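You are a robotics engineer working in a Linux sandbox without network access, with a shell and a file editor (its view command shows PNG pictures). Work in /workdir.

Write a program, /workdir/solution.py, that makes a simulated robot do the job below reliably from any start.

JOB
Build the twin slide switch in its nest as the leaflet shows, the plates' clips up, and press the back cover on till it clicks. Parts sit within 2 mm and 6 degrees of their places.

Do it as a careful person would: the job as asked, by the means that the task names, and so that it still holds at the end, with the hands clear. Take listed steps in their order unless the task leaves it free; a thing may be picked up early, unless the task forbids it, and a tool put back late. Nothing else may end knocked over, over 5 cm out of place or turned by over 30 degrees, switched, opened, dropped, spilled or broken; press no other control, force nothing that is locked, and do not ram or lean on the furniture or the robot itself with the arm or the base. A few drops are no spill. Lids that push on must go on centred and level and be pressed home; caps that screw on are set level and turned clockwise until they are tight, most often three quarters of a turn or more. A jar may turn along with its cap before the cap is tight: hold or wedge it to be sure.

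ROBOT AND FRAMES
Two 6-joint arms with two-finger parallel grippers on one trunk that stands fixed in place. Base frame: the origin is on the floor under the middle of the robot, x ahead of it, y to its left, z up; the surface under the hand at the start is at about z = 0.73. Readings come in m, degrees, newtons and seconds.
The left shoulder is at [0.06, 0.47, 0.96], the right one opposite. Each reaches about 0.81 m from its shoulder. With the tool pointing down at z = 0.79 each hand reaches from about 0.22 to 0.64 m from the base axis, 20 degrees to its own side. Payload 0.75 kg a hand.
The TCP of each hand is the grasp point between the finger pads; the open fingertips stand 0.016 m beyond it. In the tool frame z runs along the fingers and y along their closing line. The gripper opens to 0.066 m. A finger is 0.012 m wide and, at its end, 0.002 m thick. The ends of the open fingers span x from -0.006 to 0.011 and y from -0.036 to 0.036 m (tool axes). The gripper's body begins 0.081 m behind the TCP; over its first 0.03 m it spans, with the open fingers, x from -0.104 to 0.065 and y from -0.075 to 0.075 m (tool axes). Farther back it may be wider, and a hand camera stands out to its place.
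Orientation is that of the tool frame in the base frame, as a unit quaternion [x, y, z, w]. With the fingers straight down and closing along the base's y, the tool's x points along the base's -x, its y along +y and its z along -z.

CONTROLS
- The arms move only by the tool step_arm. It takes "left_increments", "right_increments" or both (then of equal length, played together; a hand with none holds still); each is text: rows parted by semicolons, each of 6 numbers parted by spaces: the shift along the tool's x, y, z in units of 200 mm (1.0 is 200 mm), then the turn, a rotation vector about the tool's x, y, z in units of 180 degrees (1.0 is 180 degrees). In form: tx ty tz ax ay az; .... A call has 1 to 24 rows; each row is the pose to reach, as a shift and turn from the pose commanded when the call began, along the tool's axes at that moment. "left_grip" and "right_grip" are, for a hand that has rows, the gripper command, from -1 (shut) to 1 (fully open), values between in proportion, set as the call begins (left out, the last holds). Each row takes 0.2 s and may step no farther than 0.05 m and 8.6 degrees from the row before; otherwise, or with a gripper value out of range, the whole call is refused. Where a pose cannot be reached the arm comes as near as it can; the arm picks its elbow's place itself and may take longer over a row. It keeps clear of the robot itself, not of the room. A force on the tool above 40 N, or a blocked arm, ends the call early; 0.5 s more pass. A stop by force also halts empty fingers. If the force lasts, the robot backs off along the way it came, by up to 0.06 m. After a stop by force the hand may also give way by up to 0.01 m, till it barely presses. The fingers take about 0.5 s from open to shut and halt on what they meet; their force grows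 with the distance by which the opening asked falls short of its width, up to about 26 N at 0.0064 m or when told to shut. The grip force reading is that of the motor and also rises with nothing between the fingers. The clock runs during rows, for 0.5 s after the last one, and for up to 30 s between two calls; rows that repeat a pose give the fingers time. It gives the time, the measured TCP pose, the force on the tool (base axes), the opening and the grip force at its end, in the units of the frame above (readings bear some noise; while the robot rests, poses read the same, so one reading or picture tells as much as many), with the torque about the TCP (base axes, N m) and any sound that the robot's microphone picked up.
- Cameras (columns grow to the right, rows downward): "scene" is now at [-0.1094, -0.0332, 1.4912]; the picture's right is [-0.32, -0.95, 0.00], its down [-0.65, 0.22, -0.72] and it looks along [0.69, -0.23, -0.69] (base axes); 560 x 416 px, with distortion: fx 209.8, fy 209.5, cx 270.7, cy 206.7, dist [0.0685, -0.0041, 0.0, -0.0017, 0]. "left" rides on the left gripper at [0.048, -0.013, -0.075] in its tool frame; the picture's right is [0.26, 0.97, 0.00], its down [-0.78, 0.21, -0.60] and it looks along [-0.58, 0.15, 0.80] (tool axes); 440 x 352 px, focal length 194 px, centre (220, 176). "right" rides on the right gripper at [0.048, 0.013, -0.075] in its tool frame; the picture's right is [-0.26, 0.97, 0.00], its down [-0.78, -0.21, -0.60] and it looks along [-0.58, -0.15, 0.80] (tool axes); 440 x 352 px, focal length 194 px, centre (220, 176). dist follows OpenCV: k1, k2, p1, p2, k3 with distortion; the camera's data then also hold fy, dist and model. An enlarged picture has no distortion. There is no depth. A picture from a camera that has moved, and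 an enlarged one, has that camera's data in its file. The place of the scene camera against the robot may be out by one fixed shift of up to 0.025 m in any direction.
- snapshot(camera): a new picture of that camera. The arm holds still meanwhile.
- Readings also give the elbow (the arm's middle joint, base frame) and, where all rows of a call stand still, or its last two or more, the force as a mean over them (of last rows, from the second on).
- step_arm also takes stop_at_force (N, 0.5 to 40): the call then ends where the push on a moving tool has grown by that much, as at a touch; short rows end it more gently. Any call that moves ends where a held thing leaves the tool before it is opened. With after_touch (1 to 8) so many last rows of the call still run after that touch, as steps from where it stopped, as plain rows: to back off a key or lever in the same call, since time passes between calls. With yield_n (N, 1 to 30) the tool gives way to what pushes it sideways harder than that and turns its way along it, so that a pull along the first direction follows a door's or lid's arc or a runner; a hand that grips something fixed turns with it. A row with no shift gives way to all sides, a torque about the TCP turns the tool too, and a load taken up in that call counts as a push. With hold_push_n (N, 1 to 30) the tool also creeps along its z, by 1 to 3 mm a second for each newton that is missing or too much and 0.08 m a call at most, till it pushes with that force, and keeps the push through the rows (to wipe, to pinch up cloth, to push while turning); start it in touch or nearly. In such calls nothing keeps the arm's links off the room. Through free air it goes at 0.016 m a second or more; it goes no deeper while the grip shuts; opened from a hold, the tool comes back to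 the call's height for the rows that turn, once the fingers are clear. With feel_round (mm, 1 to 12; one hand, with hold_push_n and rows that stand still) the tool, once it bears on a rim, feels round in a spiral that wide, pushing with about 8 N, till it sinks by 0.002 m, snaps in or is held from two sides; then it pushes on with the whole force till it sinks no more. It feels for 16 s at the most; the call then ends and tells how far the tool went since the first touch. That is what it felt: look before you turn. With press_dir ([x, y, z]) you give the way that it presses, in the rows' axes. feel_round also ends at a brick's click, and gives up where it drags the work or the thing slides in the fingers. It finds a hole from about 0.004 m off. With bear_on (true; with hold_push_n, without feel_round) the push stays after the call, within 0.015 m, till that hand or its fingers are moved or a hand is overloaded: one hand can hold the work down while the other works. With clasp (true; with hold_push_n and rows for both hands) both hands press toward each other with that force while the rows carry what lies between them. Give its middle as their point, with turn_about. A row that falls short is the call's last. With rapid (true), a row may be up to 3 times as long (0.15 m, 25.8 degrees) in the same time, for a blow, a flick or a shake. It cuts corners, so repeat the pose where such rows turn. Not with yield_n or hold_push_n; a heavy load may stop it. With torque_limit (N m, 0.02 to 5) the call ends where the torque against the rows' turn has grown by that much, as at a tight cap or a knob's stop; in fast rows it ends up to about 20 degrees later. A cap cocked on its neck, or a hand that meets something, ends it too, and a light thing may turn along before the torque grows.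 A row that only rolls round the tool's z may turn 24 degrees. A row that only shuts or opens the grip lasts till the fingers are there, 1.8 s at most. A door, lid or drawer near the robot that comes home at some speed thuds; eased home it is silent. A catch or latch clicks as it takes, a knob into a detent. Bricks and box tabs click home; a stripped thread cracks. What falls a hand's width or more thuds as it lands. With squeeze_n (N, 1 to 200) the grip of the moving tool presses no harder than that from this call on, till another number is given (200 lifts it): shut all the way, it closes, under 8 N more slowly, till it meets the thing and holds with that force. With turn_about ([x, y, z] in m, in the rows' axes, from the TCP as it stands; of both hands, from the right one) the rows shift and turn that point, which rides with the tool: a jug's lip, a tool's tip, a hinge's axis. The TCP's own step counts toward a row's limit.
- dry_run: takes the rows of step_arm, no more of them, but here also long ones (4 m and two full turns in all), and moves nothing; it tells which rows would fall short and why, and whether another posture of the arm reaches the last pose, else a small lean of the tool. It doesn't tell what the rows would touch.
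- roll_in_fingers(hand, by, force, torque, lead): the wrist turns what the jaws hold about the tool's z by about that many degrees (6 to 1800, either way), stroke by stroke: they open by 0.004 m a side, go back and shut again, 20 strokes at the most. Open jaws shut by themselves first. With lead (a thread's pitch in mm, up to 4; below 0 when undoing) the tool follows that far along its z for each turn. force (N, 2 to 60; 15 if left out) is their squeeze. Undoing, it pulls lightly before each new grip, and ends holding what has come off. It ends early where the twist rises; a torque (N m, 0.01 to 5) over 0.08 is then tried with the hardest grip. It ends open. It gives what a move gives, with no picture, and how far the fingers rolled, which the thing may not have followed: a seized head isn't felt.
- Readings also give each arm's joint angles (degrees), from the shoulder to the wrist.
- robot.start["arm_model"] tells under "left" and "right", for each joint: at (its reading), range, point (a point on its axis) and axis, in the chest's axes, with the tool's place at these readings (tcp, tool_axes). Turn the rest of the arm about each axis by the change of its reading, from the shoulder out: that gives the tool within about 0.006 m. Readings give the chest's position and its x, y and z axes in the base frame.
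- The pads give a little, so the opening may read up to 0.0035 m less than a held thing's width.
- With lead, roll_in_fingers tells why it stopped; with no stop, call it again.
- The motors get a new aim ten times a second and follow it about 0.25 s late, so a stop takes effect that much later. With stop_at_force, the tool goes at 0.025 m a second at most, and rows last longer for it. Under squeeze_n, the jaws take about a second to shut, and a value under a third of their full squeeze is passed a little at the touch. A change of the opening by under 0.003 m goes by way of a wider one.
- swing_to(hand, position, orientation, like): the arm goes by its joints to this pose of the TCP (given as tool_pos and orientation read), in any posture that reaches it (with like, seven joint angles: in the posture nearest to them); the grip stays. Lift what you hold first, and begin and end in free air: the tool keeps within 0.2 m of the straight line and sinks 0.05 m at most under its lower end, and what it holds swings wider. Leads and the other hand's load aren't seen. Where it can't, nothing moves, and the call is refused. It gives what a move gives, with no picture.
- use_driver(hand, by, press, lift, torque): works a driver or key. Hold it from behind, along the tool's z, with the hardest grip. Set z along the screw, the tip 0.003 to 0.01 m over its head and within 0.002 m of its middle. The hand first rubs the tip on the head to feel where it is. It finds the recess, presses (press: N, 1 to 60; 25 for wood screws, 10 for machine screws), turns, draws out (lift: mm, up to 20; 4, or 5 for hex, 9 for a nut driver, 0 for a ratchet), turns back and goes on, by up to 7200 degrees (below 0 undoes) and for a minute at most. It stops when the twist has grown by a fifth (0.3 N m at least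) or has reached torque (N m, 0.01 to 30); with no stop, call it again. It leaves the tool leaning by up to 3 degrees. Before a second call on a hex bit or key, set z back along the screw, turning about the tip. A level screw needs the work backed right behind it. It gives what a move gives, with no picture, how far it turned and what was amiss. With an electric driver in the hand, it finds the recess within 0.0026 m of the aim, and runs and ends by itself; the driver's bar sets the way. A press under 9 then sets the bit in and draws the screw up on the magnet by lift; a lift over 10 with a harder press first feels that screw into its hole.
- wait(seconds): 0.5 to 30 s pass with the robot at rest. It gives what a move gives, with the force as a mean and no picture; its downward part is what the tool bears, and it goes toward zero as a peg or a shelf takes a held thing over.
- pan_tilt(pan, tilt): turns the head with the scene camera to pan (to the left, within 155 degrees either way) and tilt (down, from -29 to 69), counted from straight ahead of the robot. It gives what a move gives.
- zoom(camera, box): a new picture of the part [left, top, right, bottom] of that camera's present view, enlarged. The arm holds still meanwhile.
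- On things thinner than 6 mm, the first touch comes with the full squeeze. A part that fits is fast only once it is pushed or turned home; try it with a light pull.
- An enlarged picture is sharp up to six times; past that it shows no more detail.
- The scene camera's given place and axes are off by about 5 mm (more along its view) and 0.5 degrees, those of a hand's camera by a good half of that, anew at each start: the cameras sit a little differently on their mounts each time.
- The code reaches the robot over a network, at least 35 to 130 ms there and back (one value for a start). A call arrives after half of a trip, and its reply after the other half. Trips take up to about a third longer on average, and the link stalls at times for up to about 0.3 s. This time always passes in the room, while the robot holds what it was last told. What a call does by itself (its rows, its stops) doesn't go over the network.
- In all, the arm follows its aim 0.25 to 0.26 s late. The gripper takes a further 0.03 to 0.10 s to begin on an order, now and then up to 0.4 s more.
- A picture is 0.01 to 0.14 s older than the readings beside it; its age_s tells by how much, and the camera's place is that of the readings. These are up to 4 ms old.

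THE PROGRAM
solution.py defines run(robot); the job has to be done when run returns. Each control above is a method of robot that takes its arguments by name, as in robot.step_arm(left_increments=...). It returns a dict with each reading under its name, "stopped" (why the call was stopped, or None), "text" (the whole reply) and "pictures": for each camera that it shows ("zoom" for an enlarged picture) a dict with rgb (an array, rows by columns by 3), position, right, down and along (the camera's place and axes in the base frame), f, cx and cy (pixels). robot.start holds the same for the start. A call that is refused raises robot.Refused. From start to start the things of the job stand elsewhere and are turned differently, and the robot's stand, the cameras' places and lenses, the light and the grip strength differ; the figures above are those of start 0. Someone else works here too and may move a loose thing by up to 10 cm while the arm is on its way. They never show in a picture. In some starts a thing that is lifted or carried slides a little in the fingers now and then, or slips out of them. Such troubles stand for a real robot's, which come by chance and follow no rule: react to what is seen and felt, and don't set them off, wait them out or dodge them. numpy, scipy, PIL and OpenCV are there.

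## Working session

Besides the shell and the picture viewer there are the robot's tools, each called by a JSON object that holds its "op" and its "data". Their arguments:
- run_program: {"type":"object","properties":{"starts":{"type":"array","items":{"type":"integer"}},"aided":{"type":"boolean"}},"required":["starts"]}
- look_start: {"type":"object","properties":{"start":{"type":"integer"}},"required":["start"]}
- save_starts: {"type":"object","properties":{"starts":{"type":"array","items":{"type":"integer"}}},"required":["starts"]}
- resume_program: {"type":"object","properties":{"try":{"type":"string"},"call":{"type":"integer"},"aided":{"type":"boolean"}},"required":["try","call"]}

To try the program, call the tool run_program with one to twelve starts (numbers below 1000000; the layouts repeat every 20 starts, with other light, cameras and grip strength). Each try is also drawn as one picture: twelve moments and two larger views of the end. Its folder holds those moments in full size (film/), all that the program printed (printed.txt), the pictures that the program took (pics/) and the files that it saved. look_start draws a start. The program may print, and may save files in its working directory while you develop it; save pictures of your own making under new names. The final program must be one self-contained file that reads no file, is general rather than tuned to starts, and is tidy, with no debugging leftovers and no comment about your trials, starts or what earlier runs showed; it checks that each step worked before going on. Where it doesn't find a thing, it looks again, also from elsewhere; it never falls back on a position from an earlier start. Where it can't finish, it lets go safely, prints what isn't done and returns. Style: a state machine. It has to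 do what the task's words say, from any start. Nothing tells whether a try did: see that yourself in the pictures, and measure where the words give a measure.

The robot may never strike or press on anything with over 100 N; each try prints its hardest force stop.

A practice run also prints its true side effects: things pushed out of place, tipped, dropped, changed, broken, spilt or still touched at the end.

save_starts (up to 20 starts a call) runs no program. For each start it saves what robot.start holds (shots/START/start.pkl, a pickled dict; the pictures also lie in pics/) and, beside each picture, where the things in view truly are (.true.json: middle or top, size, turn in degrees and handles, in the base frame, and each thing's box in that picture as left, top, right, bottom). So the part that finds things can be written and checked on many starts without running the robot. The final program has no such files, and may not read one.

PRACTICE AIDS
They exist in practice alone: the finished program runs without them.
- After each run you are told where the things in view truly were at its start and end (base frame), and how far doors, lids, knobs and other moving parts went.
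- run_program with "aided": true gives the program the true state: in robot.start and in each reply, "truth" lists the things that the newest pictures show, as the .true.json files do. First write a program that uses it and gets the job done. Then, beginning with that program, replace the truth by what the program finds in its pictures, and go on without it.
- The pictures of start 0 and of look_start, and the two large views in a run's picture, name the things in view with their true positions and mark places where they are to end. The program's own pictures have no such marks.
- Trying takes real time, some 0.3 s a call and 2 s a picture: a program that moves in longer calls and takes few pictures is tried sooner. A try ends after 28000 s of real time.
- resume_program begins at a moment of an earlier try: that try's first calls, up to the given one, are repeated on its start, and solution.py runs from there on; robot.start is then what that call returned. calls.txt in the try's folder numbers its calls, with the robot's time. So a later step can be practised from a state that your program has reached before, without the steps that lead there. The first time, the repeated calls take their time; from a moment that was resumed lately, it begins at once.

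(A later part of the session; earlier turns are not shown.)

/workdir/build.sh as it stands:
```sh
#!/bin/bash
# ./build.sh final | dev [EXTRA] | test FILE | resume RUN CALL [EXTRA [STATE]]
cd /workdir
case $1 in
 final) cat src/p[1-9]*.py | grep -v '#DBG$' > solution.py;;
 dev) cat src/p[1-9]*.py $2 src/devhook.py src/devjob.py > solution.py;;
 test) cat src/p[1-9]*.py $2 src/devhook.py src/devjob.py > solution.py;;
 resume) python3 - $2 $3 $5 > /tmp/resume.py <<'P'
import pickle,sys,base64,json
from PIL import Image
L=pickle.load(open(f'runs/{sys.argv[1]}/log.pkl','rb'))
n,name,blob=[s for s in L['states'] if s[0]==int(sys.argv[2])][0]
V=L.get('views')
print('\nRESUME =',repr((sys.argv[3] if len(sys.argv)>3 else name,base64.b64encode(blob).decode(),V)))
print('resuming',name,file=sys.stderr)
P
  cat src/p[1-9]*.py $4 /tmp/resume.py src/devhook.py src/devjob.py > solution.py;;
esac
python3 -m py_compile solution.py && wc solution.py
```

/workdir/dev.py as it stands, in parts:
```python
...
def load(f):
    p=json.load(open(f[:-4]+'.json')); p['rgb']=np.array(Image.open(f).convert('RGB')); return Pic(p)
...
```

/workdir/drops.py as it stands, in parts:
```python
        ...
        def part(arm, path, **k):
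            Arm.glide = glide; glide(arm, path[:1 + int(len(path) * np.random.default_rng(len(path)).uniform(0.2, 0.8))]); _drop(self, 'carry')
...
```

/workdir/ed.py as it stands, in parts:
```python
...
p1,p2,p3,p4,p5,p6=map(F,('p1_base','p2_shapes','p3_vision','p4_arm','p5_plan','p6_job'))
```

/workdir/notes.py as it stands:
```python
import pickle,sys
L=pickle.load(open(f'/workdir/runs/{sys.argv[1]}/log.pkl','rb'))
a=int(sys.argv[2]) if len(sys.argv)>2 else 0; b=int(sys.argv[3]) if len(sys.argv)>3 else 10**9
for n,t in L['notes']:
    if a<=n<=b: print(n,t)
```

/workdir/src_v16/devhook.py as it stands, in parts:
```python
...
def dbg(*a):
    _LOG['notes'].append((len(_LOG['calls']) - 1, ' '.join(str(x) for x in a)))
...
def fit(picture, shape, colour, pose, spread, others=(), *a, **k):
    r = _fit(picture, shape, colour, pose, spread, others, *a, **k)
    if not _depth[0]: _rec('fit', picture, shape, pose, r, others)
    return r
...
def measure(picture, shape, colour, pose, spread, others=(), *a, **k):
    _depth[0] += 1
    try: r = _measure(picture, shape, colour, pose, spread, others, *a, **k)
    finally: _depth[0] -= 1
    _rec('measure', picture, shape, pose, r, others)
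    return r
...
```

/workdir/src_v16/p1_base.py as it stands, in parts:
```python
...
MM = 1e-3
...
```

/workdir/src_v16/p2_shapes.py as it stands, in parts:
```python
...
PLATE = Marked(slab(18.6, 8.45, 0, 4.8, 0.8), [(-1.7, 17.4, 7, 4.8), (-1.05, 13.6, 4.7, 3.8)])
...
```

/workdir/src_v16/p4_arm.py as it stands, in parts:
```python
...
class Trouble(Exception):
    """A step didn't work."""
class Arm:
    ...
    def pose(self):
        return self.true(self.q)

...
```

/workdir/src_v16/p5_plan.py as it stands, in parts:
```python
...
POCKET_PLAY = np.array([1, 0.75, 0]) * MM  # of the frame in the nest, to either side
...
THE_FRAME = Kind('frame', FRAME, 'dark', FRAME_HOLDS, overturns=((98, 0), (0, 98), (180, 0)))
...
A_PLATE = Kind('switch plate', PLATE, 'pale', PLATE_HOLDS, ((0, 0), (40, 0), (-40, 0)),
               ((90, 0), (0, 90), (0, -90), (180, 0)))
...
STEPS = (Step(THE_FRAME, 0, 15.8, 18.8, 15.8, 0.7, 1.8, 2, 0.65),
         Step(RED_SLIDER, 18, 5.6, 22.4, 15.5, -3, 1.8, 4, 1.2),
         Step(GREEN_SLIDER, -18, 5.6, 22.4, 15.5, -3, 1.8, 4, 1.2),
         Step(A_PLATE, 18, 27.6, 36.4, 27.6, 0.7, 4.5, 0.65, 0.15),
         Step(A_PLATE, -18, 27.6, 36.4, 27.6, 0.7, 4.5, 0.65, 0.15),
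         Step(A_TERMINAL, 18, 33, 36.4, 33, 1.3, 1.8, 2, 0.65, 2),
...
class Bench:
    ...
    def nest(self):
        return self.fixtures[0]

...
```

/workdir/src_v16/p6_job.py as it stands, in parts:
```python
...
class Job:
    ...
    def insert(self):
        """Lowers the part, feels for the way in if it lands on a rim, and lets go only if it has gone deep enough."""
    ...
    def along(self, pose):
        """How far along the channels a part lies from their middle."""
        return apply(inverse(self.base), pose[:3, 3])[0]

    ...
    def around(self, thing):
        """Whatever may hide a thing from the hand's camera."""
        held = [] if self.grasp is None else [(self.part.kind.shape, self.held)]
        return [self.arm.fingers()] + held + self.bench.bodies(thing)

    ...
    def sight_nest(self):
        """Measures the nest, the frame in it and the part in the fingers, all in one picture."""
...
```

```bash
cd /workdir && python3 notes.py 046_start124607 100 135 | grep -v "sink miss\|bias\|learn\|swing end\|near " | cut -c1-200; sed -n 112,122p runs/046_start124607/calls.txt | cut -c1-200; cat > a_.py <<'E'
import pickle
L=pickle.load(open('runs/046_start124607/log.pkl','rb'))
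for i in (114,115,117,118,119,120):
    r=L['calls'][i][2]; print(i,L['calls'][i][0],r.get('left_tool_pos'),r.get('left_joint angles'),r.get('left_contact_force'),r.get('stopped'))
print(L['calls'][117][2]['text'][:600])
E
python3 a_.py
```

```text
100 INSPECT t=174
102   fixture nest q 0.86 seen 0.63 far 0.87 [ 0.02 -0.06  0.02] spread [1.02 1.03 0.98 0.45 0.41 0.45]
102   frame q 0.46 [ 0.28  0.04 15.8   0.    0.    0.16]
102   SEATED red slider q 0.75 [1.39 0.34 0.05 0.01 0.02 0.35]
102 CHOOSE t=175
102   part green slider pick cost 0.0 left lean 0 (on part 0) width 17 open 29 q [-6. 43. 83. -0. 53. 19.]
102 APPROACH t=175
106   located q 0.76 [569.8 416.8 742.2] yaw 155 tilt 0 options 0.74/0.81 0.76/0.76 0.54/0.61
106   TILT true/seen 0/0
106   pick cost 0.0 left lean 0 (on part 0) width 17 open 29 q [-6. 44. 82. -0. 53. 19.]
106 GRIP t=184
109   low look q 0.81 [-0.56  0.17 -0.46  0.06  0.07 -0.36]
111   lower_to miss [-0.31 -0.02  0.87  0.03  0.01 -0.31] q [-6. 43. 82. -0. 53. 20.] travel [-0.25  3.02 -1.2   0.77 -0.76 -0.7 ]
113   gap 15.2 of 16.8
113 LIFT t=192
116   in hand q 0.64 moved [-1.52  0.63  1.87  0.13  0.12  0.36] gap 15.1
116 CARRY t=196
117   STOPPED stopped in row 24 (left hand): the held thing left the tool; the commanded pose is now the measured one
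117 TROUBLE the left arm was held up
117 RECOVER t=202
121 CHOOSE t=207
121   part green slider pick cost 1.8 left lean 25 (on part 25) width 17 open 29 q [-28.  44.  82. -32.  51. -87.]
121 APPROACH t=207
124   fixture nest q 0.92 seen 0.68 far 0.92 [ 0.01 -0.   -0.  ] spread [1.37 1.2  1.11 0.41 0.46 0.48]
124   located q 0.33 [489.2 122.3 762.4] yaw 89 tilt 11 options -0.05/0.22 -0.06/0.14 -0.10/0.17 0.02/0.22 0.11/0.31 0.05/0.32 0.03/0.23 0.11/0.31 0.06/0.33 0.05/0.25 0.13/0.33 0.05/0.32 0.08/0.28 0.1
124 LOOK_AGAIN t=211
127     candidate back cover [312.  49. 743.] q 0.48 seen 0.30
127     candidate terminal block [333.  56. 738.] q 0.15 seen 0.97
127     candidate terminal block [333.  56. 738.] q 0.15 seen 0.97
127     candidate green slider [519. 181. 738.] q 0.78 seen 1.00
127     candidate switch plate [336.  53. 732.] q 0.23 seen 1.00
127     candidate switch plate [318.  75. 732.] q 0.20 seen 0.79
127     candidate switch plate [336.  53. 732.] q 0.23 seen 1.00
127     candidate switch plate [318.  75. 732.] q 0.20 seen 0.79
127   review gre[519 181 738] | dropped
127 CHOOSE t=220
127   part green slider pick cost 10.0 left lean 30 (on part 45) width 42 open 48 q [-21.  52.  73. -34.  62. 114.]
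127 APPROACH t=220
131   located q 0.84 [518.9 180.6 737.9] yaw 154 tilt 75 options 0.77/0.84 0.51/0.51 0.77/0.84 0.17/0.17
131   TILT true/seen 74/75
131   pick cost 10.0 left lean 30 (on part 45) width 42 open 48 q [-21.  52.  73. -34.  61. 114.]
131 GRIP t=232
134   low look q 0.85 [ 0.12 -0.45 -0.24  0.03  0.07  0.1 ]
112 191.0 s swing_to
113 192.0 s step_arm
114 194.8 s step_arm
115 195.8 s wait
116 195.9 s zoom
117 202.0 s step_arm
118 202.8 s swing_to
119 203.5 s swing_to
120 204.5 s step_arm
121 207.0 s step_arm
122 210.3 s step_arm
114 step_arm [0.5539, 0.4188, 0.8163] [5.9, 37.7, 0.0, 81.2, 0.1, 60.2, -19.9] [-3.2, 0.7, -2.7] None
115 wait [0.554, 0.4187, 0.8165] [5.9, 37.7, 0.0, 81.2, 0.1, 60.2, -19.9] [-2.8, 1.2, -2.7] None
117 step_arm [0.4826, 0.1489, 0.8204] [37.0, 43.9, 0.0, 68.5, 0.6, 66.9, 115.3] [-0.7, 0.6, 0.1] stopped in row 24 (left hand): the held thing left the tool; the commanded pose is now the measured one
118 swing_to [0.4823, 0.1492, 0.8205] [37.0, 43.9, 0.0, 68.5, 0.6, 67.0, 115.3] [-8.3, 5.8, -2.5] None
119 swing_to [0.4824, 0.1491, 0.8207] [37.0, 43.9, 0.0, 68.4, 0.6, 67.1, 115.3] [-6.9, 6.3, -3.0] None
120 step_arm [0.4822, 0.1486, 0.8208] [37.0, 43.9, 0.0, 68.4, 0.8, 67.1, 115.3] [3.0, -1.7, -1.0] None
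time_s: 202.0
left_tool_pos: [0.4826, 0.1489, 0.8204]
left_orientation: [-0.633, 0.774, -0.006, -0.003]
left_contact_force: [-0.7, 0.6, 0.1]
left_torque: [0.01, -0.18, -0.03]
left_finger_gap: 0.0
left_finger_force: 26.0
left_joint angles: [37.0, 43.9, 0.0, 68.5, 0.6, 66.9, 115.3]
left_elbow: [0.2598, 0.3167, 1.1371]
right_tool_pos: [0.1953, -0.5496, 0.9994]
right_orientation: [0.0, 1.0, -0.02, -0.002]
right_contact_force: [-0.7, -0.3, 0.0]
right_torque: [0.0, -0.01, 0.04]
right_finger_gap: 0.066
right_finger_force: 0.1
right_joint angles: [-27.8, -39.4, 0.0, 135.3, -2.1, 83.3, -27.6]
right_elb
```

```bash
cd /workdir && sed -n 110,430p src/p5_plan.py
```

```text
         Step(THE_COVER, 0, 21.4, 36.4, 22, 0.1, 4.5, np.inf, 0.65))


# ---------------------------------------------------------------- the map of the bench

class Bench:
    """What the cameras have found on the bench, and how high things stand everywhere."""
    CORNER, CELLS = np.array([0.12, -0.66]), (720, 1320)
    GRID = CORNER + np.dstack(np.mgrid[:CELLS[0]:2, :CELLS[1]:2]) * MM
    PATCHES = list(product((0.33, 0.55), (-0.36, -0.12, 0.12, 0.36), [BENCH]))
    FIXTURES = [THE_NEST, THE_RACK, THE_HOLDER]

    def __init__(self, robot):
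        self.robot = robot
        self.fixtures, self.seated, self.loose = [], [], []
        self.letdowns = []  # kinds and places that were mapped but proved of no use
        self.fallen = set()  # kinds of which a part may have been overturned
        self.standard = 0.56  # the quality that a sighting must have to get onto the map
        self.camera, self.close_ups = None, {}
        self.clutter = np.zeros(self.CELLS, np.float32)
        self.mat = np.ones(self.GRID.shape[:2], bool)

    @property
    def things(self):
        return self.fixtures + self.seated + self.loose

    def bodies(self, without=None):
        return [thing.body for thing in self.things if thing is not without]

    def lacks(self, kind, wanted):
        return sum(thing.kind is kind for thing in self.fixtures + self.loose) < (self.FIXTURES + wanted).count(kind)

    def complete(self, wanted):
        return not any(self.lacks(kind, wanted) for kind in self.FIXTURES + wanted)

    def ways(self, kind):
        """The groups of ways in which a thing of this kind may lie by now."""
        return [kind.rests, kind.upsets] if kind in self.fallen else [kind.rests]

    def close_up(self, spot):
        """The scene camera's enlarged picture of the patch of bench that the spot lies in."""
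        patch = min(self.PATCHES, key=lambda middle: norm(middle - spot))
        if patch not in self.close_ups:
            self.close_ups[patch] = zoom(self.robot, 'scene', self.camera, cube(patch, 30 * MM))
        return self.close_ups[patch]

    def from_above(self, picture, image, height):
        return sample(image, picture.pixels(np.dstack([self.GRID, np.full(self.GRID.shape[:2], BENCH + height)])))

    def blobs(self, kind, picture, fingers):
        """Spots where a picture shows the kind's colour, the likeliest first."""
        known = [thing.body for thing in self.things if thing not in self.fixtures or thing.kind.colour == kind.colour]
        unknown = np.pad(~picture.silhouette(known + fingers, 1)[1:-1, 1:-1], 1)
        colour = self.from_above(picture, picture.colour(kind.colour) * unknown, kind.shape.centre[2] + 4 * MM)
        familiar = np.maximum(picture.colour('mat'), picture.silhouette(self.bodies() + fingers, 1))
        ground = self.from_above(picture, familiar, 0)
        size = kind.shape.radius / (5 * MM)
        score = cv2.GaussianBlur(colour, (0, 0), size) - cv2.GaussianBlur(colour, (0, 0), size * 2)
        score *= ramp(cv2.GaussianBlur(ground, (0, 0), size * 3), 0.3, 0.3)
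        score *= np.all(np.abs(self.GRID - (0.45, 0)) < (0.26, 0.54), 2)
        peaks = (score == cv2.dilate(score, np.ones((int(size) * 4 + 1,) * 2, np.uint8))) & (score > 0.04)
        return self.GRID[peaks][np.argsort(-score[peaks])]

    def find(self, kind, overview, fingers):
        """Looks closely at the likeliest spots for one more thing of a kind. A hand's picture is close enough."""
        best, least = [], self.standard
        rivals = self.loose + [thing for thing in self.seated if thing.kind is kind]
        for x, y in self.blobs(kind, overview, fingers)[:8]:
            spot = np.array([x, y, self.ground(x, y)])
            picture = overview if fingers else self.close_up(spot)
            poses = kind.lying(spot, sum(self.ways(kind), []))
            found = search(picture, kind.shape, kind.colour, poses, 12 * MM + kind.shape.radius / 4,
                           (20, 20, 12, 2, 2, 10), self.bodies() + fingers)
            thing = Thing(kind, kind.levelled(found.pose))
            rises = self.levels(spot) - kind.bottom(thing.pose)
            poses = [picture.slide(thing.pose, thing.centre, rise) for rise in rises]
            odds = np.abs(rises) / 3 if fingers else -rises / 100
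            thing.pose = poses[np.argmin(odds + [self.misfit(kind.shape, pose) for pose in poses])]
            letdowns = sum(other is kind and norm(thing.centre - place) < 20 * MM for other, place in self.letdowns)
            score = found.quality * min(1, found.seen / 0.6) - 0.2 * letdowns
            dbg('    candidate', kind.name, np.round(thing.centre / MM), 'q %.2f seen %.2f' % found[1:3]) if fingers else None  #DBG
            if score > least and all(norm(thing.centre - other.centre) > 12 * MM for other in rivals):
                best, least = [thing], score
            if least > 0.78:
                break
        return best

    def stock(self, wanted, picture, fingers):
        """Adds what the picture shows of the fixtures and wanted parts that are not on the map."""
        for kind in self.FIXTURES:
            if self.lacks(kind, wanted) and (self.fixtures or kind is THE_NEST):
                self.fixtures += [Thing(kind, facing_away(thing.pose)) for thing in self.find(kind, picture, fingers)]
        for kind in sorted(wanted, key=lambda kind: -kind.shape.radius):
            if self.lacks(kind, wanted):
                self.loose += self.find(kind, picture, fingers)

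    def review(self, wanted, picture, fingers):
        """Maps what a hand's picture shows. That counts for more than what was seen before."""
        former, self.loose = self.loose, []
        self.stock(wanted, picture, [fingers])
        fresh = list(self.loose)
        for thing in sorted(former, key=lambda thing: picture.shows(picture.pixels(thing.centre))):
            if self.lacks(thing.kind, wanted) and all(norm(thing.centre - other.centre) > 15 * MM for other in fresh):
                self.loose.append(thing)
        dbg('  review', *['%s%s' % (t.kind.name[:3], np.round(t.centre / MM).astype(int)) for t in fresh], '| dropped', *['%s%s' % (t.kind.name[:3], np.round(t.centre / MM).astype(int)) for t in former if t not in self.loose])  #DBG

    def survey(self, wanted):
        """Maps the fixtures, the wanted parts and whatever else is in the way, by the scene camera.
        Things on the fixtures are hard to see from afar and stay on the map."""
        self.robot.pan_tilt(pan=0, tilt=50)
        self.camera, self.close_ups = Picture(self.robot.snapshot(camera='scene')['pictures']['scene']).pose, {}
        overview = zoom(self.robot, 'scene', self.camera, [(x, y, BENCH) for x in (0.35, 0.7) for y in (-0.5, 0.5)])
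        self.loose = [thing for thing in self.loose if self.support(thing.centre)]
        self.stock(wanted, overview, [])
        free = cv2.medianBlur(np.maximum(overview.colour('mat'), overview.silhouette(self.bodies(), 3)), 5)
        self.mat = self.from_above(overview, free, 0) > 0.4
        solid, clutter = np.maximum.accumulate(self.mat), np.zeros(self.mat.shape, np.float32)
        for height in np.array([2, 8, 16, 26, 40, 60, 90, 130, 200]) * MM:
            solid = solid & (self.from_above(overview, free, height) < 0.4)
            clutter[solid] = height
        self.clutter = cv2.resize(clutter, self.CELLS[::-1], interpolation=cv2.INTER_NEAREST)

    @property
    def nest(self):
        return self.fixtures[0]

    @property
    def strays(self):
        """The loose things that lie in the nest."""
        return [thing for thing in self.loose if self.support(thing.centre) is self.nest]

    def support(self, point, margin=0.0):
        """The fixture under a point, if any."""
        for thing in self.fixtures:
            if np.all(np.abs(apply(inverse(thing.pose), point))[:2] < thing.kind.shape.high.max(0)[:2] + margin):
                return thing

    def move(self, thing, pose):
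        """Corrects a thing's pose, along with those of the things on it."""
        riders = [other for other in self.seated + self.loose if self.support(other.centre) is thing]
        correction = pose @ inverse(thing.pose)
        for other in [thing] + riders:
            other.pose = correction @ other.pose

    def ground(self, x, y):
        """The height of the bench or of a fixture's top at a spot."""
        thing = self.support((x, y, BENCH))
        if thing is None:
            return BENCH
        shape, local = thing.kind.shape, apply(inverse(thing.pose), (x, y, BENCH))
        under = np.all((shape.low - 2 * MM < local)[:, :2] & (local < shape.high + 2 * MM)[:, :2], 1)
        return BENCH + shape.high[under, 2].max(initial=0)

    def levels(self, point):
        """The heights at which a thing may lie around a point."""
        fixture = self.support(point, 8 * MM)
        tops = [fixture.kind.shape.high[:, 2]] if fixture else []
        if fixture and fixture is self.nest:
            tops += [np.round(apply(thing.pose, thing.kind.shape.high)[:, 2] - BENCH, 3) for thing in self.seated]
        levels = np.unique(np.concatenate([[0], *tops]))
        return BENCH + levels[np.diff(levels, prepend=-1) > 2 * MM]

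    def misfit(self, shape, pose):
        """By how much more than a trifle a loose thing would float or cut into what it lies on."""
        points = apply(pose, shape.point)
        gaps = [points[:, 2] - BENCH]
        for thing in self.fixtures + self.seated:
            other, there = thing.body
            if norm(thing.centre - pose[:3, 3]) < 0.1:
                gaps.append(other.distance(apply(inverse(there), points)))
                gaps.append(shape.distance(apply(inverse(pose) @ there, other.point)))
        gap = np.concatenate(gaps).min()
        return max(gap - 2 * MM, -2 * (gap + MM), 0)

    def relief(self, without=None):
        """The heights of the known things over the bench, on a grid of millimetres."""
        heights = np.zeros(self.CELLS, np.float32)
        boxes = [corners for shape, pose in self.bodies(without) for corners in apply(pose, shape.corners)]
        for corners in sorted(boxes, key=lambda c: c[:, 2].max()):
            cells = np.round((corners[:, :2] - self.CORNER)[:, ::-1] / MM * 8).astype(np.int32)
            cv2.fillConvexPoly(heights, cv2.convexHull(cells), float(corners[:, 2].max() - BENCH), shift=3)
        return heights

    def free_spots(self, without):
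        """Bare spots on the mat within reach of both arms, of the left and of the right."""
        bare = self.mat & (self.relief(without)[::2, ::2] == 0)
        room = np.minimum(cv2.distanceTransform(bare.astype(np.uint8), cv2.DIST_L2, 5) * 2 * MM, 70 * MM)
        return [np.r_[self.GRID.reshape(-1, 2)[np.argmax(room - 0.2 * norm(self.GRID - wish))], BENCH]
                for wish in ((0.33, 0), (0.38, 0.2), (0.38, -0.2))]


# ---------------------------------------------------------------- planning

def hand_points():
    """Points on the shut hand in the tool frame: x, y, z, the finger's side, and the room they need."""
    rows = [(x, side * y, 16 - back, side, 0.05 * back) for side in (-1, 1) for back in (0, 4, 8, 13, 20, 30, 45, 65)
            for x in (-1.8 - 0.367 * back, 3, 8 + 0.198 * back) for y in (0.1 * back, 1.5 + 0.45 * back)]
    rows += [(x, y, -81, 0, 6) for x in (-25, 25) for y in (-75, -50, 50, 75)]
    rows += [(x, y, -81, 0, 6) for x in (-104, -80, -55, 45, 65) for y in (-28, 0, 28)]
    rows += [(x, y, z, 0, 6) for z in (-125, -200) for x, y in ((-104, 0), (65, 0), (0, -75), (0, 75))]
    return np.array(rows) * [MM, MM, MM, 1, MM]


def pointing(offset):
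    """Poses of the tool, with all headings, leans and rolls, that bring a point of its frame to the origin."""
    return np.array([turn(heading * DEG * Z) @ turn((180 + lean) * DEG * Y) @ turn(roll * DEG * Z) @ shift(-offset)
                     for heading in range(0, 360, 20) for lean in range(5, 50, 5) for roll in range(0, 360, 30)])


def widened(heights, size):
    return cv2.dilate(heights, cv2.getStructuringElement(cv2.MORPH_ELLIPSE, (size, size)))


class Space:
    """The room that a hand has among the things on the bench and before the robot's own deck."""
    HAND = hand_points()
    DECK_EDGE, DECK_HEIGHT = 0.21, 0.13

    def __init__(self, bench, without=None):
        relief = bench.relief(without)
        relief[:int((self.DECK_EDGE - bench.CORNER[0]) / MM)] = self.DECK_HEIGHT
        self.close, self.near, self.clutter = widened(relief, 3), widened(relief, 9), bench.clutter
        self.far = widened(np.maximum(relief, bench.clutter), 21)

    def depths(self, points, poses, maps):
        """How deep the points of the tool lie under each map, at each pose (mm)."""
        world = points @ np.swapaxes(poses[:, :3, :3], 1, 2) + poses[:, None, :3, 3]
        u, v = np.clip(np.round((world[..., :2] - Bench.CORNER) / MM).astype(int), 0, np.array(Bench.CELLS) - 1).T
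        return [(BENCH + heights[u, v].T - world[..., 2]) / MM for heights in maps]

    def cost(self, arm, poses, gaps):
        """What it costs the arm to come down onto each pose with the fingers that far apart."""
        cost = arm.strain(poses)
        able = np.isfinite(cost)
        points = self.HAND[:, :3] + np.broadcast_to(gaps, cost.shape)[able][:, None, None] / 2 * self.HAND[:, 3:4] * Y
        close, near, clutter = (np.maximum((depth + self.HAND[:, 4] / MM).max(1), 0)
                                for depth in self.depths(points, poses[able], (self.close, self.near, self.clutter)))
        crowding = 0.15 * np.minimum(near, 8) + 0.2 * np.minimum(clutter, 40)
        cost[able] += np.where(close < 4, 3 * close, np.inf) + crowding
        return cost

    def path(self, arm, target):
        """A way to a pose through free air: by the joints, lifted and drawn in as far as is needed."""
        start, goal = arm.q, arm.joints(target)[0]
        count = 3 + int(np.max(np.abs(goal - start) / DEG / (2.8, 3, 5, 6, 6, 6.5)))
        shares = np.minimum((np.arange(count) + 0.5) / (count - 1), 1)
        direct = np.array([arm.true(start + share * (goal - start)) for share in shares])
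        inward = (arm.shoulder - direct[:, :3, 3]) * [1, 1, 0]
        hump = np.minimum(2 * np.sin(np.pi * shares), 1)[:, None]
        points = np.r_[self.HAND[:, :3] + arm.gap / 2 * self.HAND[:, 3:4] * Y, cube(15 * MM * Z, 25 * MM)]
        options = []
        for lift, pull in product((0, 20, 45, 80), (10, 50, 100)):
            path = direct.copy()
            path[:, :3, 3] += hump * (lift * Z + pull * inward / norm(inward)[:, None]) * MM
            crowding = np.maximum(self.depths(points, path, [self.far])[0].max(1) + 15, 0).sum()
            options.append((crowding + 30 * np.isinf(arm.strain(path)).sum() + 0.1 * (lift + pull), path))
        return list(min(options, key=lambda option: option[0])[1])


Pick = namedtuple('Pick', 'cost arm pose grasp width opening final twist')
COST = attrgetter('cost')


class Route:
    """The cheapest ways to get a part to its seat, if need be by laying it down and gripping it anew."""
    REGRASP = 4.0
    # How far a grasp may be slanted, or twisted so that the jaws swivel the part (degrees), and at what cost.
    SKEWS = ((0, 0, 0), (-7, 0, 6), (7, 0, 6), (0, -15, 25), (0, 15, 25), (0, -30, 35), (0, 30, 35))

    def __init__(self, bench, arms, part, seats):
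        self.arms, self.part, self.kind, self.seats = arms, part, part.kind, np.reshape(seats, (-1, 4, 4))
        self.space = Space(bench, part)
        kind, spots = part.kind, bench.free_spots(part)
        poses = kind.lying(spots[0], sum(bench.ways(kind), [])[1:], 30)
        poses += [pose for spot in spots for pose in kind.lying(spot, kind.rests[:1], 30)]
        self.stops = np.array([pose @ flip for pose in poses for flip in (np.eye(4), HALF_TURN)])
        upright = self.stops[:, 2, 2] > 0.99
        self.toll = np.where(upright, self.REGRASP, 2 * self.REGRASP)
        tools = self.stops[:, None] @ kind.grasps
        at_stop = np.array([self.space.cost(arm, tools, kind.widths + 10 * MM) for arm in arms])
        at_seat = np.array([self.seat_costs(arm, kind.grasps, kind.widths, kind.finals).min(0, initial=np.inf)
                            for arm in arms])
        self.from_stop = np.where(upright, 100.0 if len(seats) else 0.0, 200.0)
        for _ in range(5):
            self.onward = np.minimum(at_seat, (at_stop + (self.toll + self.from_stop)[:, None]).min(1))
            self.from_stop = np.minimum(self.from_stop, (at_stop + kind.costs + self.onward[:, None]).min((0, 2)))

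    def seat_costs(self, arm, grasps, widths, allowed):
        return np.where(allowed, 1.5 * self.space.cost(arm, self.seats[:, None] @ grasps, widths + 4 * MM), np.inf)

    def best_pick(self, pose, present=None, liking=0, doubt=0):
        """The best grasp of the part where it lies, with some liking for the present arm and its pose."""
        kind, picks = self.kind, []
        level = np.abs((pose @ kind.grasps)[:, 2, 1]) < 0.26
        for (arm, onward), (slant, twist, toll) in product(zip(self.arms, self.onward), self.SKEWS):
            swivel = turn(twist * DEG * Z, apply(pose, kind.shape.centre))
            skew = turn(slant * DEG * X, Fingers.TIP) @ shift(-0.06 * abs(slant) * MM * Z)
            poses = swivel @ pose @ kind.grasps @ skew
            change = np.minimum([angle(T, arm.pose) / (20 * DEG) for T in poses], 1.5) if arm is present else 2
            allowed = level & (kind.widths < (20 * MM if twist else Arm.OPEN))
            shunned = sum(12 * ramp(np.abs(poses[:, :3, 1] @ bad[:3, 1]) * (poses[:, :3, 2] @ bad[:3, 2]), 0.95, 0.1)
                          for bad in self.part.mishaps[1:])
            extra = np.where(allowed, kind.costs + onward + toll + liking * change + doubt + shunned, np.inf)
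            shut = self.space.cost(arm, poses, kind.widths + 4 * MM)
            for room in (12, 6):
                openings = np.minimum(kind.widths + (room + abs(twist) / 2) * MM, Arm.OPEN)
                costs = np.maximum(self.space.cost(arm, poses, openings), shut) + extra + 0.15 * (12 - room)
                k = costs.argmin()
                picks.append(Pick(costs[k], arm, poses[k], kind.grasps[k], kind.widths[k], openings[k],
                                  kind.finals[k], twist))
        return min(picks, key=COST)

    def destination(self, arm, grasp, width, may_seat):
        """Where a part that is held like this should go, if need be back to where it lay:
        its pose there, and whether that is its seat."""
        at_seat = self.seat_costs(arm, grasp[None], width, may_seat)[:, 0]
        at_stop = self.space.cost(arm, self.stops @ grasp, width + 10 * MM) + self.toll + self.from_stop
        best = np.r_[at_seat, at_stop, 1000].argmin()
        return np.r_[self.seats, self.stops, [self.part.pose]][best], best < len(at_seat)
```

```bash
cd /workdir && cat ed.py && cat > a_.py <<'E'
from ed import *
p5('''    Its mishaps are the poses of the tool in which it was missed or lost."""

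    def __init__(self, kind, pose):
        self.kind, self.pose, self.mishaps = kind, pose, []
''','''    Its mishaps are the poses of the tool in which it was missed or lost, and its step is the one that seated it."""

    def __init__(self, kind, pose):
        self.kind, self.pose, self.mishaps, self.step = kind, pose, [], None
''')
p4('''            raise Trouble(f'the {self.side} arm was held up')''','''            raise Trouble(str(reply['stopped']).split(';')[0])''')
p6('''    GOOD = 0.45
''','''    GOOD = 0.45
    SEATED = (2, 2, 0.5, 0.5, 0.5, 3)  # the spread of a part in its seat
''')
p6('''        self.steps, self.effort, self.looks, self.tries, self.faults = list(STEPS), 0, 0, 0, 0
''','''        self.steps = list(STEPS)
        self.effort = self.looks = self.tries = self.faults = self.setbacks = 0
''')
p6('''self.along(bench.seated[-2].pose) if step.kind''','''self.along(self.slider.pose) if step.kind''')
p6('''        spread = (2, 2, 0.5, 0.5, 0.5, 3)
        found = measure(picture, kind.shape, kind.colour, poses, spread, self.around(part), step.notice)''','''        found = measure(picture, kind.shape, kind.colour, poses, self.SEATED, self.around(part), step.notice)''')
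p6('''        self.bench.seated.append(part)
        self.steps.pop(0)
        self.effort = self.tries = self.faults = 0
        return self.choose if self.steps else self.reach
''','''        self.bench.seated.append(part)
        part.step = self.steps.pop(0)
        self.effort = self.tries = self.faults = 0
        if kind is A_PLATE and kind not in self.wanted:
            return self.recheck
        return self.choose if self.steps else self.reach

    def recheck(self):
        """Work in one channel can shake the other one's plate off its middle. That plate then has to be redone."""
        picture, plate = self.sight_nest(), self.bench.seated[-2]
        found = fit(picture, PLATE, 'pale', plate.pose, self.SEATED, self.around(plate), 2.0)
        dbg('  RECHECK q %.2f was %.2f now %.2f' % (found.quality, self.along(plate.pose) / MM, self.along(found.pose) / MM))  #DBG
        if found.quality > 0.6:
            plate.pose = found.pose
        if abs(self.along(plate.pose)) > (0.85 + 0.3 * self.setbacks) * MM:
            print('the other switch plate has been shaken off its middle')
            self.setbacks += 1
            self.steps.insert(0, plate.step)
            self.bench.loose.append(self.bench.seated.pop(-2))
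        return self.choose
''')
p6('''        """Maps the slider under the plate: with the plate or, if that rides on a lip, at the end of its travel."""
        slider = self.bench.seated[-2]
''','''        """Maps the slider under the plate: with the plate or, if that rides on a lip, at the end of its travel."""
        slider = self.slider
''')
p6('''    @property
    def in_channel(self):''','''    @property
    def slider(self):
        """The slider in the step's channel."""
        return next(thing for thing in self.bench.seated if thing.step.across == self.steps[0].across)

    @property
    def in_channel(self):''')
p6('''        self.aside = nest.pose[:3, :3] @ aside
''','''        # What is brought to the middle is the point halfway between the parts that lie farthest off to either side.
        offsets = [self.along(thing.pose) for thing in self.bench.seated if thing.kind in (THE_FRAME, A_PLATE)]
        self.aside = nest.pose[:3, :3] @ (aside + (min(offsets) + max(offsets)) / 2 * X) * (found.quality > 0.4)
''')
p6('''-POCKET_PLAY, POCKET_PLAY) * (found.quality > 0.4)
''','''-POCKET_PLAY, POCKET_PLAY)
''')
E
python3 a_.py && ./build.sh dev; grep -n "bench.loose if thing.kind is step.kind" src/p6_job.py
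```

```text
class F:
    def __init__(s,n): s.p='/workdir/src/'+n+'.py'; s.s=open(s.p).read()
    def __call__(s,a,b,n=1):
        assert s.s.count(a)==n,(a,s.s.count(a)); s.s=s.s.replace(a,b); open(s.p,'w').write(s.s)
    def between(s,a,b,new):
        assert s.s.count(a)==1,(a,s.s.count(a)); i=s.s.index(a); j=s.s.index(b,i); s.s=s.s[:i]+new+s.s[j:]; open(s.p,'w').write(s.s)
p1,p2,p3,p4,p5,p6=map(F,('p1_base','p2_shapes','p3_vision','p4_arm','p5_plan','p6_job'))
  1996  13615 108624 solution.py
94:        parts = bench.strays or [thing for thing in bench.loose if thing.kind is step.kind]
```

```bash
cd /workdir && sed -i 's/(0.85 + 0.3 \* self.setbacks)/(0.15 + 0.45 * self.setbacks)/' solution.py && grep -n "self.setbacks)" solution.py
```

```text
1576:        if abs(self.along(plate.pose)) > (0.15 + 0.45 * self.setbacks) * MM:
```

{"op": "run_program", "data": {"starts": [126003,126108,126209,126310,126413,126514,126615,126717], "aided": true}}

```text
start 126003: the program ran to its end; ended at 682 s after 397 calls; force stops 0; side effects: none; picture: runs/047_start126003/film.png
truly, at the start (base frame, m): slide switch frame middle [0.59, 0.296, 0.74], turned -119.0 degrees; green slider middle [0.505, 0.08, 0.742], turned -33.0 degrees; red slider middle [0.588, 0.145, 0.742], turned 111.0 degrees; staked switch plate middle [0.47, -0.148, 0.746], turned -83.0 degrees; terminal block middle [0.504, -0.312, 0.739], turned -156.0 degrees; staked switch plate middle [0.519, -0.162, 0.746], turned -88.0 degrees; terminal block middle [0.402, -0.091, 0.739], turned -66.0 degrees; back cover middle [0.304, -0.165, 0.742], turned 137.0 degrees
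truly, at the end (base frame, m): slide switch frame middle [0.49, -0.031, 0.756], turned 90.0 degrees; green slider middle [0.472, -0.031, 0.748], turned -90.0 degrees; red slider middle [0.508, -0.03, 0.748], turned 90.0 degrees; staked switch plate middle [0.472, -0.031, 0.76], turned -90.0 degrees; terminal block middle [0.472, -0.031, 0.772], turned 90.0 degrees; terminal block middle [0.507, -0.03, 0.772], turned -90.0 degrees; back cover middle [0.49, -0.031, 0.763], turned 90.0 degrees; nest insert middle [0.465, -0.445, 0.737], turned -94.0 degrees; die spring middle [0.46, -0.745, 0.752], turned -90.0 degrees; die spring middle [0.46, -0.81, 0.752], turned -90.0 degrees
the other switch plate has been shaken off its middle
The switch is built and its cover has clicked home.

start 126108: the program ran to its end; ended at 744 s after 431 calls; force stops 0; side effects: none; picture: runs/047_start126108/film.png
truly, at the start (base frame, m): slide switch frame middle [0.323, -0.017, 0.74], turned 106.0 degrees; green slider middle [0.611, 0.421, 0.742], turned 148.0 degrees; red slider middle [0.476, 0.267, 0.742], turned -11.0 degrees; staked switch plate middle [0.471, -0.005, 0.746], turned -90.0 degrees; terminal block middle [0.395, 0.11, 0.739], turned -141.0 degrees; staked switch plate middle [0.515, -0.004, 0.746], turned -79.0 degrees; terminal block middle [0.57, 0.165, 0.739], turned 132.0 degrees; back cover middle [0.502, -0.136, 0.742], turned 128.0 degrees; nest insert middle [0.465, -0.295, 0.737], turned -94.0 degrees
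truly, at the end (base frame, m): slide switch frame middle [0.49, 0.119, 0.756], turned -90.0 degrees; green slider middle [0.473, 0.119, 0.748], turned -90.0 degrees; red slider middle [0.509, 0.12, 0.748], turned 90.0 degrees; staked switch plate middle [0.508, 0.119, 0.76], turned -90.0 degrees; terminal block middle [0.508, 0.12, 0.772], turned 90.0 degrees; terminal block middle [0.473, 0.12, 0.772], turned 90.0 degrees; back cover middle [0.49, 0.119, 0.763], turned -90.0 degrees; die spring middle [0.46, -0.595, 0.752], turned -90.0 degrees; die spring middle [0.46, -0.66, 0.752], turned -90.0 degrees; punch plate middle [0.56, -0.635, 0.743], turned -87.0 degrees; nest insert middle [0.465, -0.295, 0.737], turned -94.0 degrees
the other switch plate has been shaken off its middle
the other switch plate has been shaken off its middle
The switch is built and its cover has clicked home.

start 126209: the program ran to its end; ended at 794 s after 459 calls; force stops 0; side effects: none; picture: runs/047_start126209/film.png
truly, at the start (base frame, m): slide switch frame middle [0.376, 0.111, 0.74], turned -35.0 degrees; green slider middle [0.605, 0.135, 0.742], turned 59.0 degrees; red slider middle [0.416, 0.286, 0.742], turned 38.0 degrees; staked switch plate middle [0.487, -0.056, 0.738], turned -87.0 degrees; terminal block middle [0.582, -0.1, 0.739], turned 24.0 degrees; staked switch plate middle [0.519, -0.055, 0.746], turned -90.0 degrees; terminal block middle [0.355, -0.004, 0.739], turned 138.0 degrees; back cover middle [0.379, -0.095, 0.742], turned -151.0 degrees; nest insert middle [0.465, -0.345, 0.737], turned -94.0 degrees; guide pillar middle [0.65, -0.29, 0.78], turned -90.0 degrees; guide pillar middle [0.65, -0.33, 0.78],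 turned -90.0 degrees
truly, at the end (base frame, m): slide switch frame middle [0.49, 0.07, 0.756], turned -90.0 degrees; red slider middle [0.508, 0.071, 0.748], turned 90.0 degrees; terminal block middle [0.472, 0.07, 0.772], turned 89.0 degrees; terminal block middle [0.508, 0.07, 0.772], turned 90.0 degrees; back cover middle [0.49, 0.07, 0.763], turned -90.0 degrees; die spring middle [0.46, -0.645, 0.752], turned -90.0 degrees; die spring middle [0.46, -0.71, 0.752], turned -90.0 degrees; nest insert middle [0.465, -0.345, 0.737], turned -94.0 degrees
the other switch plate has been shaken off its middle
The switch is built and its cover has clicked home.

start 126310: the program ran to its end; ended at 906 s after 489 calls; force stops 0; side effects: none; picture: runs/047_start126310/film.png
truly, at the start (base frame, m): slide switch frame middle [0.356, 0.07, 0.74], turned 65.0 degrees; green slider middle [0.395, 0.251, 0.742], turned -99.0 degrees; red slider middle [0.465, 0.116, 0.742], turned -77.0 degrees; staked switch plate middle [0.471, -0.105, 0.746], turned -90.0 degrees; terminal block middle [0.619, -0.131, 0.739], turned 12.0 degrees; staked switch plate middle [0.519, -0.105, 0.746], turned -90.0 degrees; terminal block middle [0.341, -0.098, 0.739], turned -150.0 degrees; back cover middle [0.56, -0.28, 0.742], turned -71.0 degrees; nest insert middle [0.465, -0.395, 0.737], turned -94.0 degrees; guide pillar middle [0.65, -0.34, 0.78], turned -90.0 degrees
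truly, at the end (base frame, m): slide switch frame middle [0.491, 0.02, 0.756], turned 90.0 degrees; green slider middle [0.472, 0.018, 0.748], turned -90.0 degrees; red slider middle [0.509, 0.019, 0.748], turned -90.0 degrees; terminal block middle [0.509, 0.019, 0.772], turned 90.0 degrees; terminal block middle [0.473, 0.019, 0.772], turned 90.0 degrees; back cover middle [0.491, 0.02, 0.763], turned -90.0 degrees; die spring middle [0.46, -0.695, 0.752], turned -90.0 degrees; nest insert middle [0.465, -0.395, 0.737], turned -94.0 degrees; die spring middle [0.46, -0.76, 0.752], turned -90.0 degrees
the switch plate does not sit right yet
the switch plate does not sit right yet
the other switch plate has been shaken off its middle
The switch is built and its cover has clicked home.

start 126413: the program ran to its end; ended at 877 s after 528 calls; force stops 0; side effects: none; picture: runs/047_start126413/film.png
truly, at the start (base frame, m): slide switch frame middle [0.505, 0.199, 0.74], turned 163.0 degrees; green slider middle [0.522, 0.133, 0.737], turned 176.0 degrees; red slider middle [0.621, 0.142, 0.742], turned 97.0 degrees; staked switch plate middle [0.485, -0.059, 0.738], turned -92.0 degrees; terminal block middle [0.304, 0.043, 0.739], turned -94.0 degrees; staked switch plate middle [0.519, -0.055, 0.746], turned -90.0 degrees; terminal block middle [0.385, 0.086, 0.739], turned 41.0 degrees; back cover middle [0.589, -0.168, 0.742], turned -39.0 degrees; nest insert middle [0.465, -0.345, 0.737], turned -94.0 degrees; guide pillar middle [0.65, -0.29, 0.78], turned -90.0 degrees; leaflet middle [0.767, 0.145, 0.863], turned -92.0 degrees
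truly, at the end (base frame, m): slide switch frame middle [0.49, 0.07, 0.756], turned -90.0 degrees; green slider middle [0.472, 0.07, 0.748], turned -90.0 degrees; terminal block middle [0.472, 0.07, 0.772], turned -90.0 degrees; terminal block middle [0.507, 0.07, 0.772], turned 90.0 degrees; back cover middle [0.49, 0.07, 0.763], turned 90.0 degrees; die spring middle [0.46, -0.645, 0.752], turned -90.0 degrees; die spring middle [0.46, -0.71, 0.752], turned -90.0 degrees; nest insert middle [0.465, -0.345, 0.737], turned -94.0 degrees
the switch plate does not sit right yet
the other switch plate has been shaken off its middle
The switch is built and its cover has clicked home.

start 126514: the program ran to its end; ended at 737 s after 410 calls; force stops 0; side effects: none; picture: runs/047_start126514/film.png
truly, at the start (base frame, m): slide switch frame middle [0.571, 0.126, 0.74], turned 164.0 degrees; green slider middle [0.548, 0.382, 0.742], turned 85.0 degrees; red slider middle [0.354, 0.179, 0.742], turned 119.0 degrees; staked switch plate middle [0.471, -0.105, 0.746], turned -90.0 degrees; terminal block middle [0.585, -0.23, 0.739], turned 151.0 degrees; staked switch plate middle [0.519, -0.105, 0.746], turned -90.0 degrees; terminal block middle [0.402, 0.054, 0.739], turned -35.0 degrees; back cover middle [0.351, -0.231, 0.742], turned -23.0 degrees; nest insert middle [0.465, -0.395, 0.737], turned -94.0 degrees; guide pillar middle [0.65, -0.34, 0.78], turned -90.0 degrees; guide pillar middle [0.65, -0.38, 0.78], turned -90.0 degrees; staking punch middle [0.65, -0.42, 0.758], turned -90.0 degrees; leaflet middle [0.766, -0.077, 0.863], turned -95.0 degrees; staking punch middle [0.65, -0.46, 0.758], turned -90.0 degrees
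truly, at the end (base frame, m): slide switch frame middle [0.49, 0.02, 0.756], turned -90.0 degrees; green slider middle [0.471, 0.02, 0.748], turned 90.0 degrees; red slider middle [0.508, 0.02, 0.748], turned -90.0 degrees; staked switch plate middle [0.508, 0.02, 0.76], turned -90.0 degrees; terminal block middle [0.472, 0.019, 0.772], turned -90.0 degrees; staked switch plate middle [0.472, 0.02, 0.76], turned -90.0 degrees; terminal block middle [0.508, 0.019, 0.772], turned -90.0 degrees; back cover middle [0.49, 0.02, 0.763], turned -90.0 degrees; die spring middle [0.46, -0.695, 0.752], turned -90.0 degrees; nest insert middle [0.465, -0.395, 0.737], turned -94.0 degrees; die spring middle [0.46, -0.76, 0.752], turned -90.0 degrees
the switch plate does not sit right yet
the other switch plate has been shaken off its middle
The switch is built and its cover has clicked home.

start 126615: the program ran to its end; ended at 615 s after 383 calls; force stops 0; side effects: none; picture: runs/047_start126615/film.png
truly, at the start (base frame, m): slide switch frame middle [0.283, 0.128, 0.74], turned 15.0 degrees; green slider middle [0.554, 0.331, 0.742], turned 149.0 degrees; red slider middle [0.545, 0.15, 0.742], turned -141.0 degrees; staked switch plate middle [0.484, -0.117, 0.738], turned -94.0 degrees; terminal block middle [0.326, -0.151, 0.739], turned -123.0 degrees; staked switch plate middle [0.519, -0.105, 0.746], turned -90.0 degrees; terminal block middle [0.509, -0.219, 0.739], turned 167.0 degrees; back cover middle [0.317, -0.033, 0.742], turned 109.0 degrees; nest insert middle [0.465, -0.395, 0.737], turned -94.0 degrees; guide pillar middle [0.65, -0.34, 0.78], turned -90.0 degrees
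truly, at the end (base frame, m): slide switch frame middle [0.49, 0.02, 0.756], turned -90.0 degrees; green slider middle [0.472, 0.02, 0.748], turned 90.0 degrees; red slider middle [0.508, 0.02, 0.748], turned 90.0 degrees; staked switch plate middle [0.472, 0.021, 0.76], turned -90.0 degrees; terminal block middle [0.507, 0.02, 0.772], turned -90.0 degrees; terminal block middle [0.472, 0.02, 0.772], turned -90.0 degrees; back cover middle [0.49, 0.02, 0.763], turned 90.0 degrees; die spring middle [0.46, -0.695, 0.752], turned -90.0 degrees; nest insert middle [0.465, -0.395, 0.737], turned -94.0 degrees; die spring middle [0.46, -0.76, 0.752], turned -90.0 degrees
The switch is built and its cover has clicked home.

start 126717: the program ran to its end; ended at 913 s after 547 calls; force stops 0; side effects: none; picture: runs/047_start126717/film.png
truly, at the start (base frame, m): slide switch frame middle [0.394, 0.32, 0.74], turned -167.0 degrees; green slider middle [0.583, 0.335, 0.742], turned 167.0 degrees; red slider middle [0.408, 0.057, 0.742], turned -94.0 degrees; staked switch plate middle [0.487, -0.119, 0.738], turned -92.0 degrees; terminal block middle [0.601, 0.103, 0.739], turned 147.0 degrees; staked switch plate middle [0.519, -0.105, 0.746], turned -90.0 degrees; terminal block middle [0.517, -0.209, 0.739], turned 144.0 degrees; back cover middle [0.408, -0.283, 0.742], turned -157.0 degrees; nest insert middle [0.465, -0.395, 0.737], turned -94.0 degrees
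truly, at the end (base frame, m): slide switch frame middle [0.489, 0.02, 0.756], turned -90.0 degrees; green slider middle [0.471, 0.021, 0.748], turned 90.0 degrees; red slider middle [0.508, 0.021, 0.748], turned -90.0 degrees; staked switch plate middle [0.471, 0.021, 0.76], turned -90.0 degrees; terminal block middle [0.472, 0.02, 0.772], turned 90.0 degrees; terminal block middle [0.507, 0.021, 0.772], turned -90.0 degrees; back cover middle [0.489, 0.02, 0.763], turned 90.0 degrees; die spring middle [0.46, -0.695, 0.752], turned -90.0 degrees; nest insert middle [0.465, -0.395, 0.737], turned -94.0 degrees; die spring middle [0.46, -0.76, 0.752], turned -90.0 degrees
the green slider does not sit right yet
the fingers missed the green slider
The switch is built and its cover has clicked home.
```

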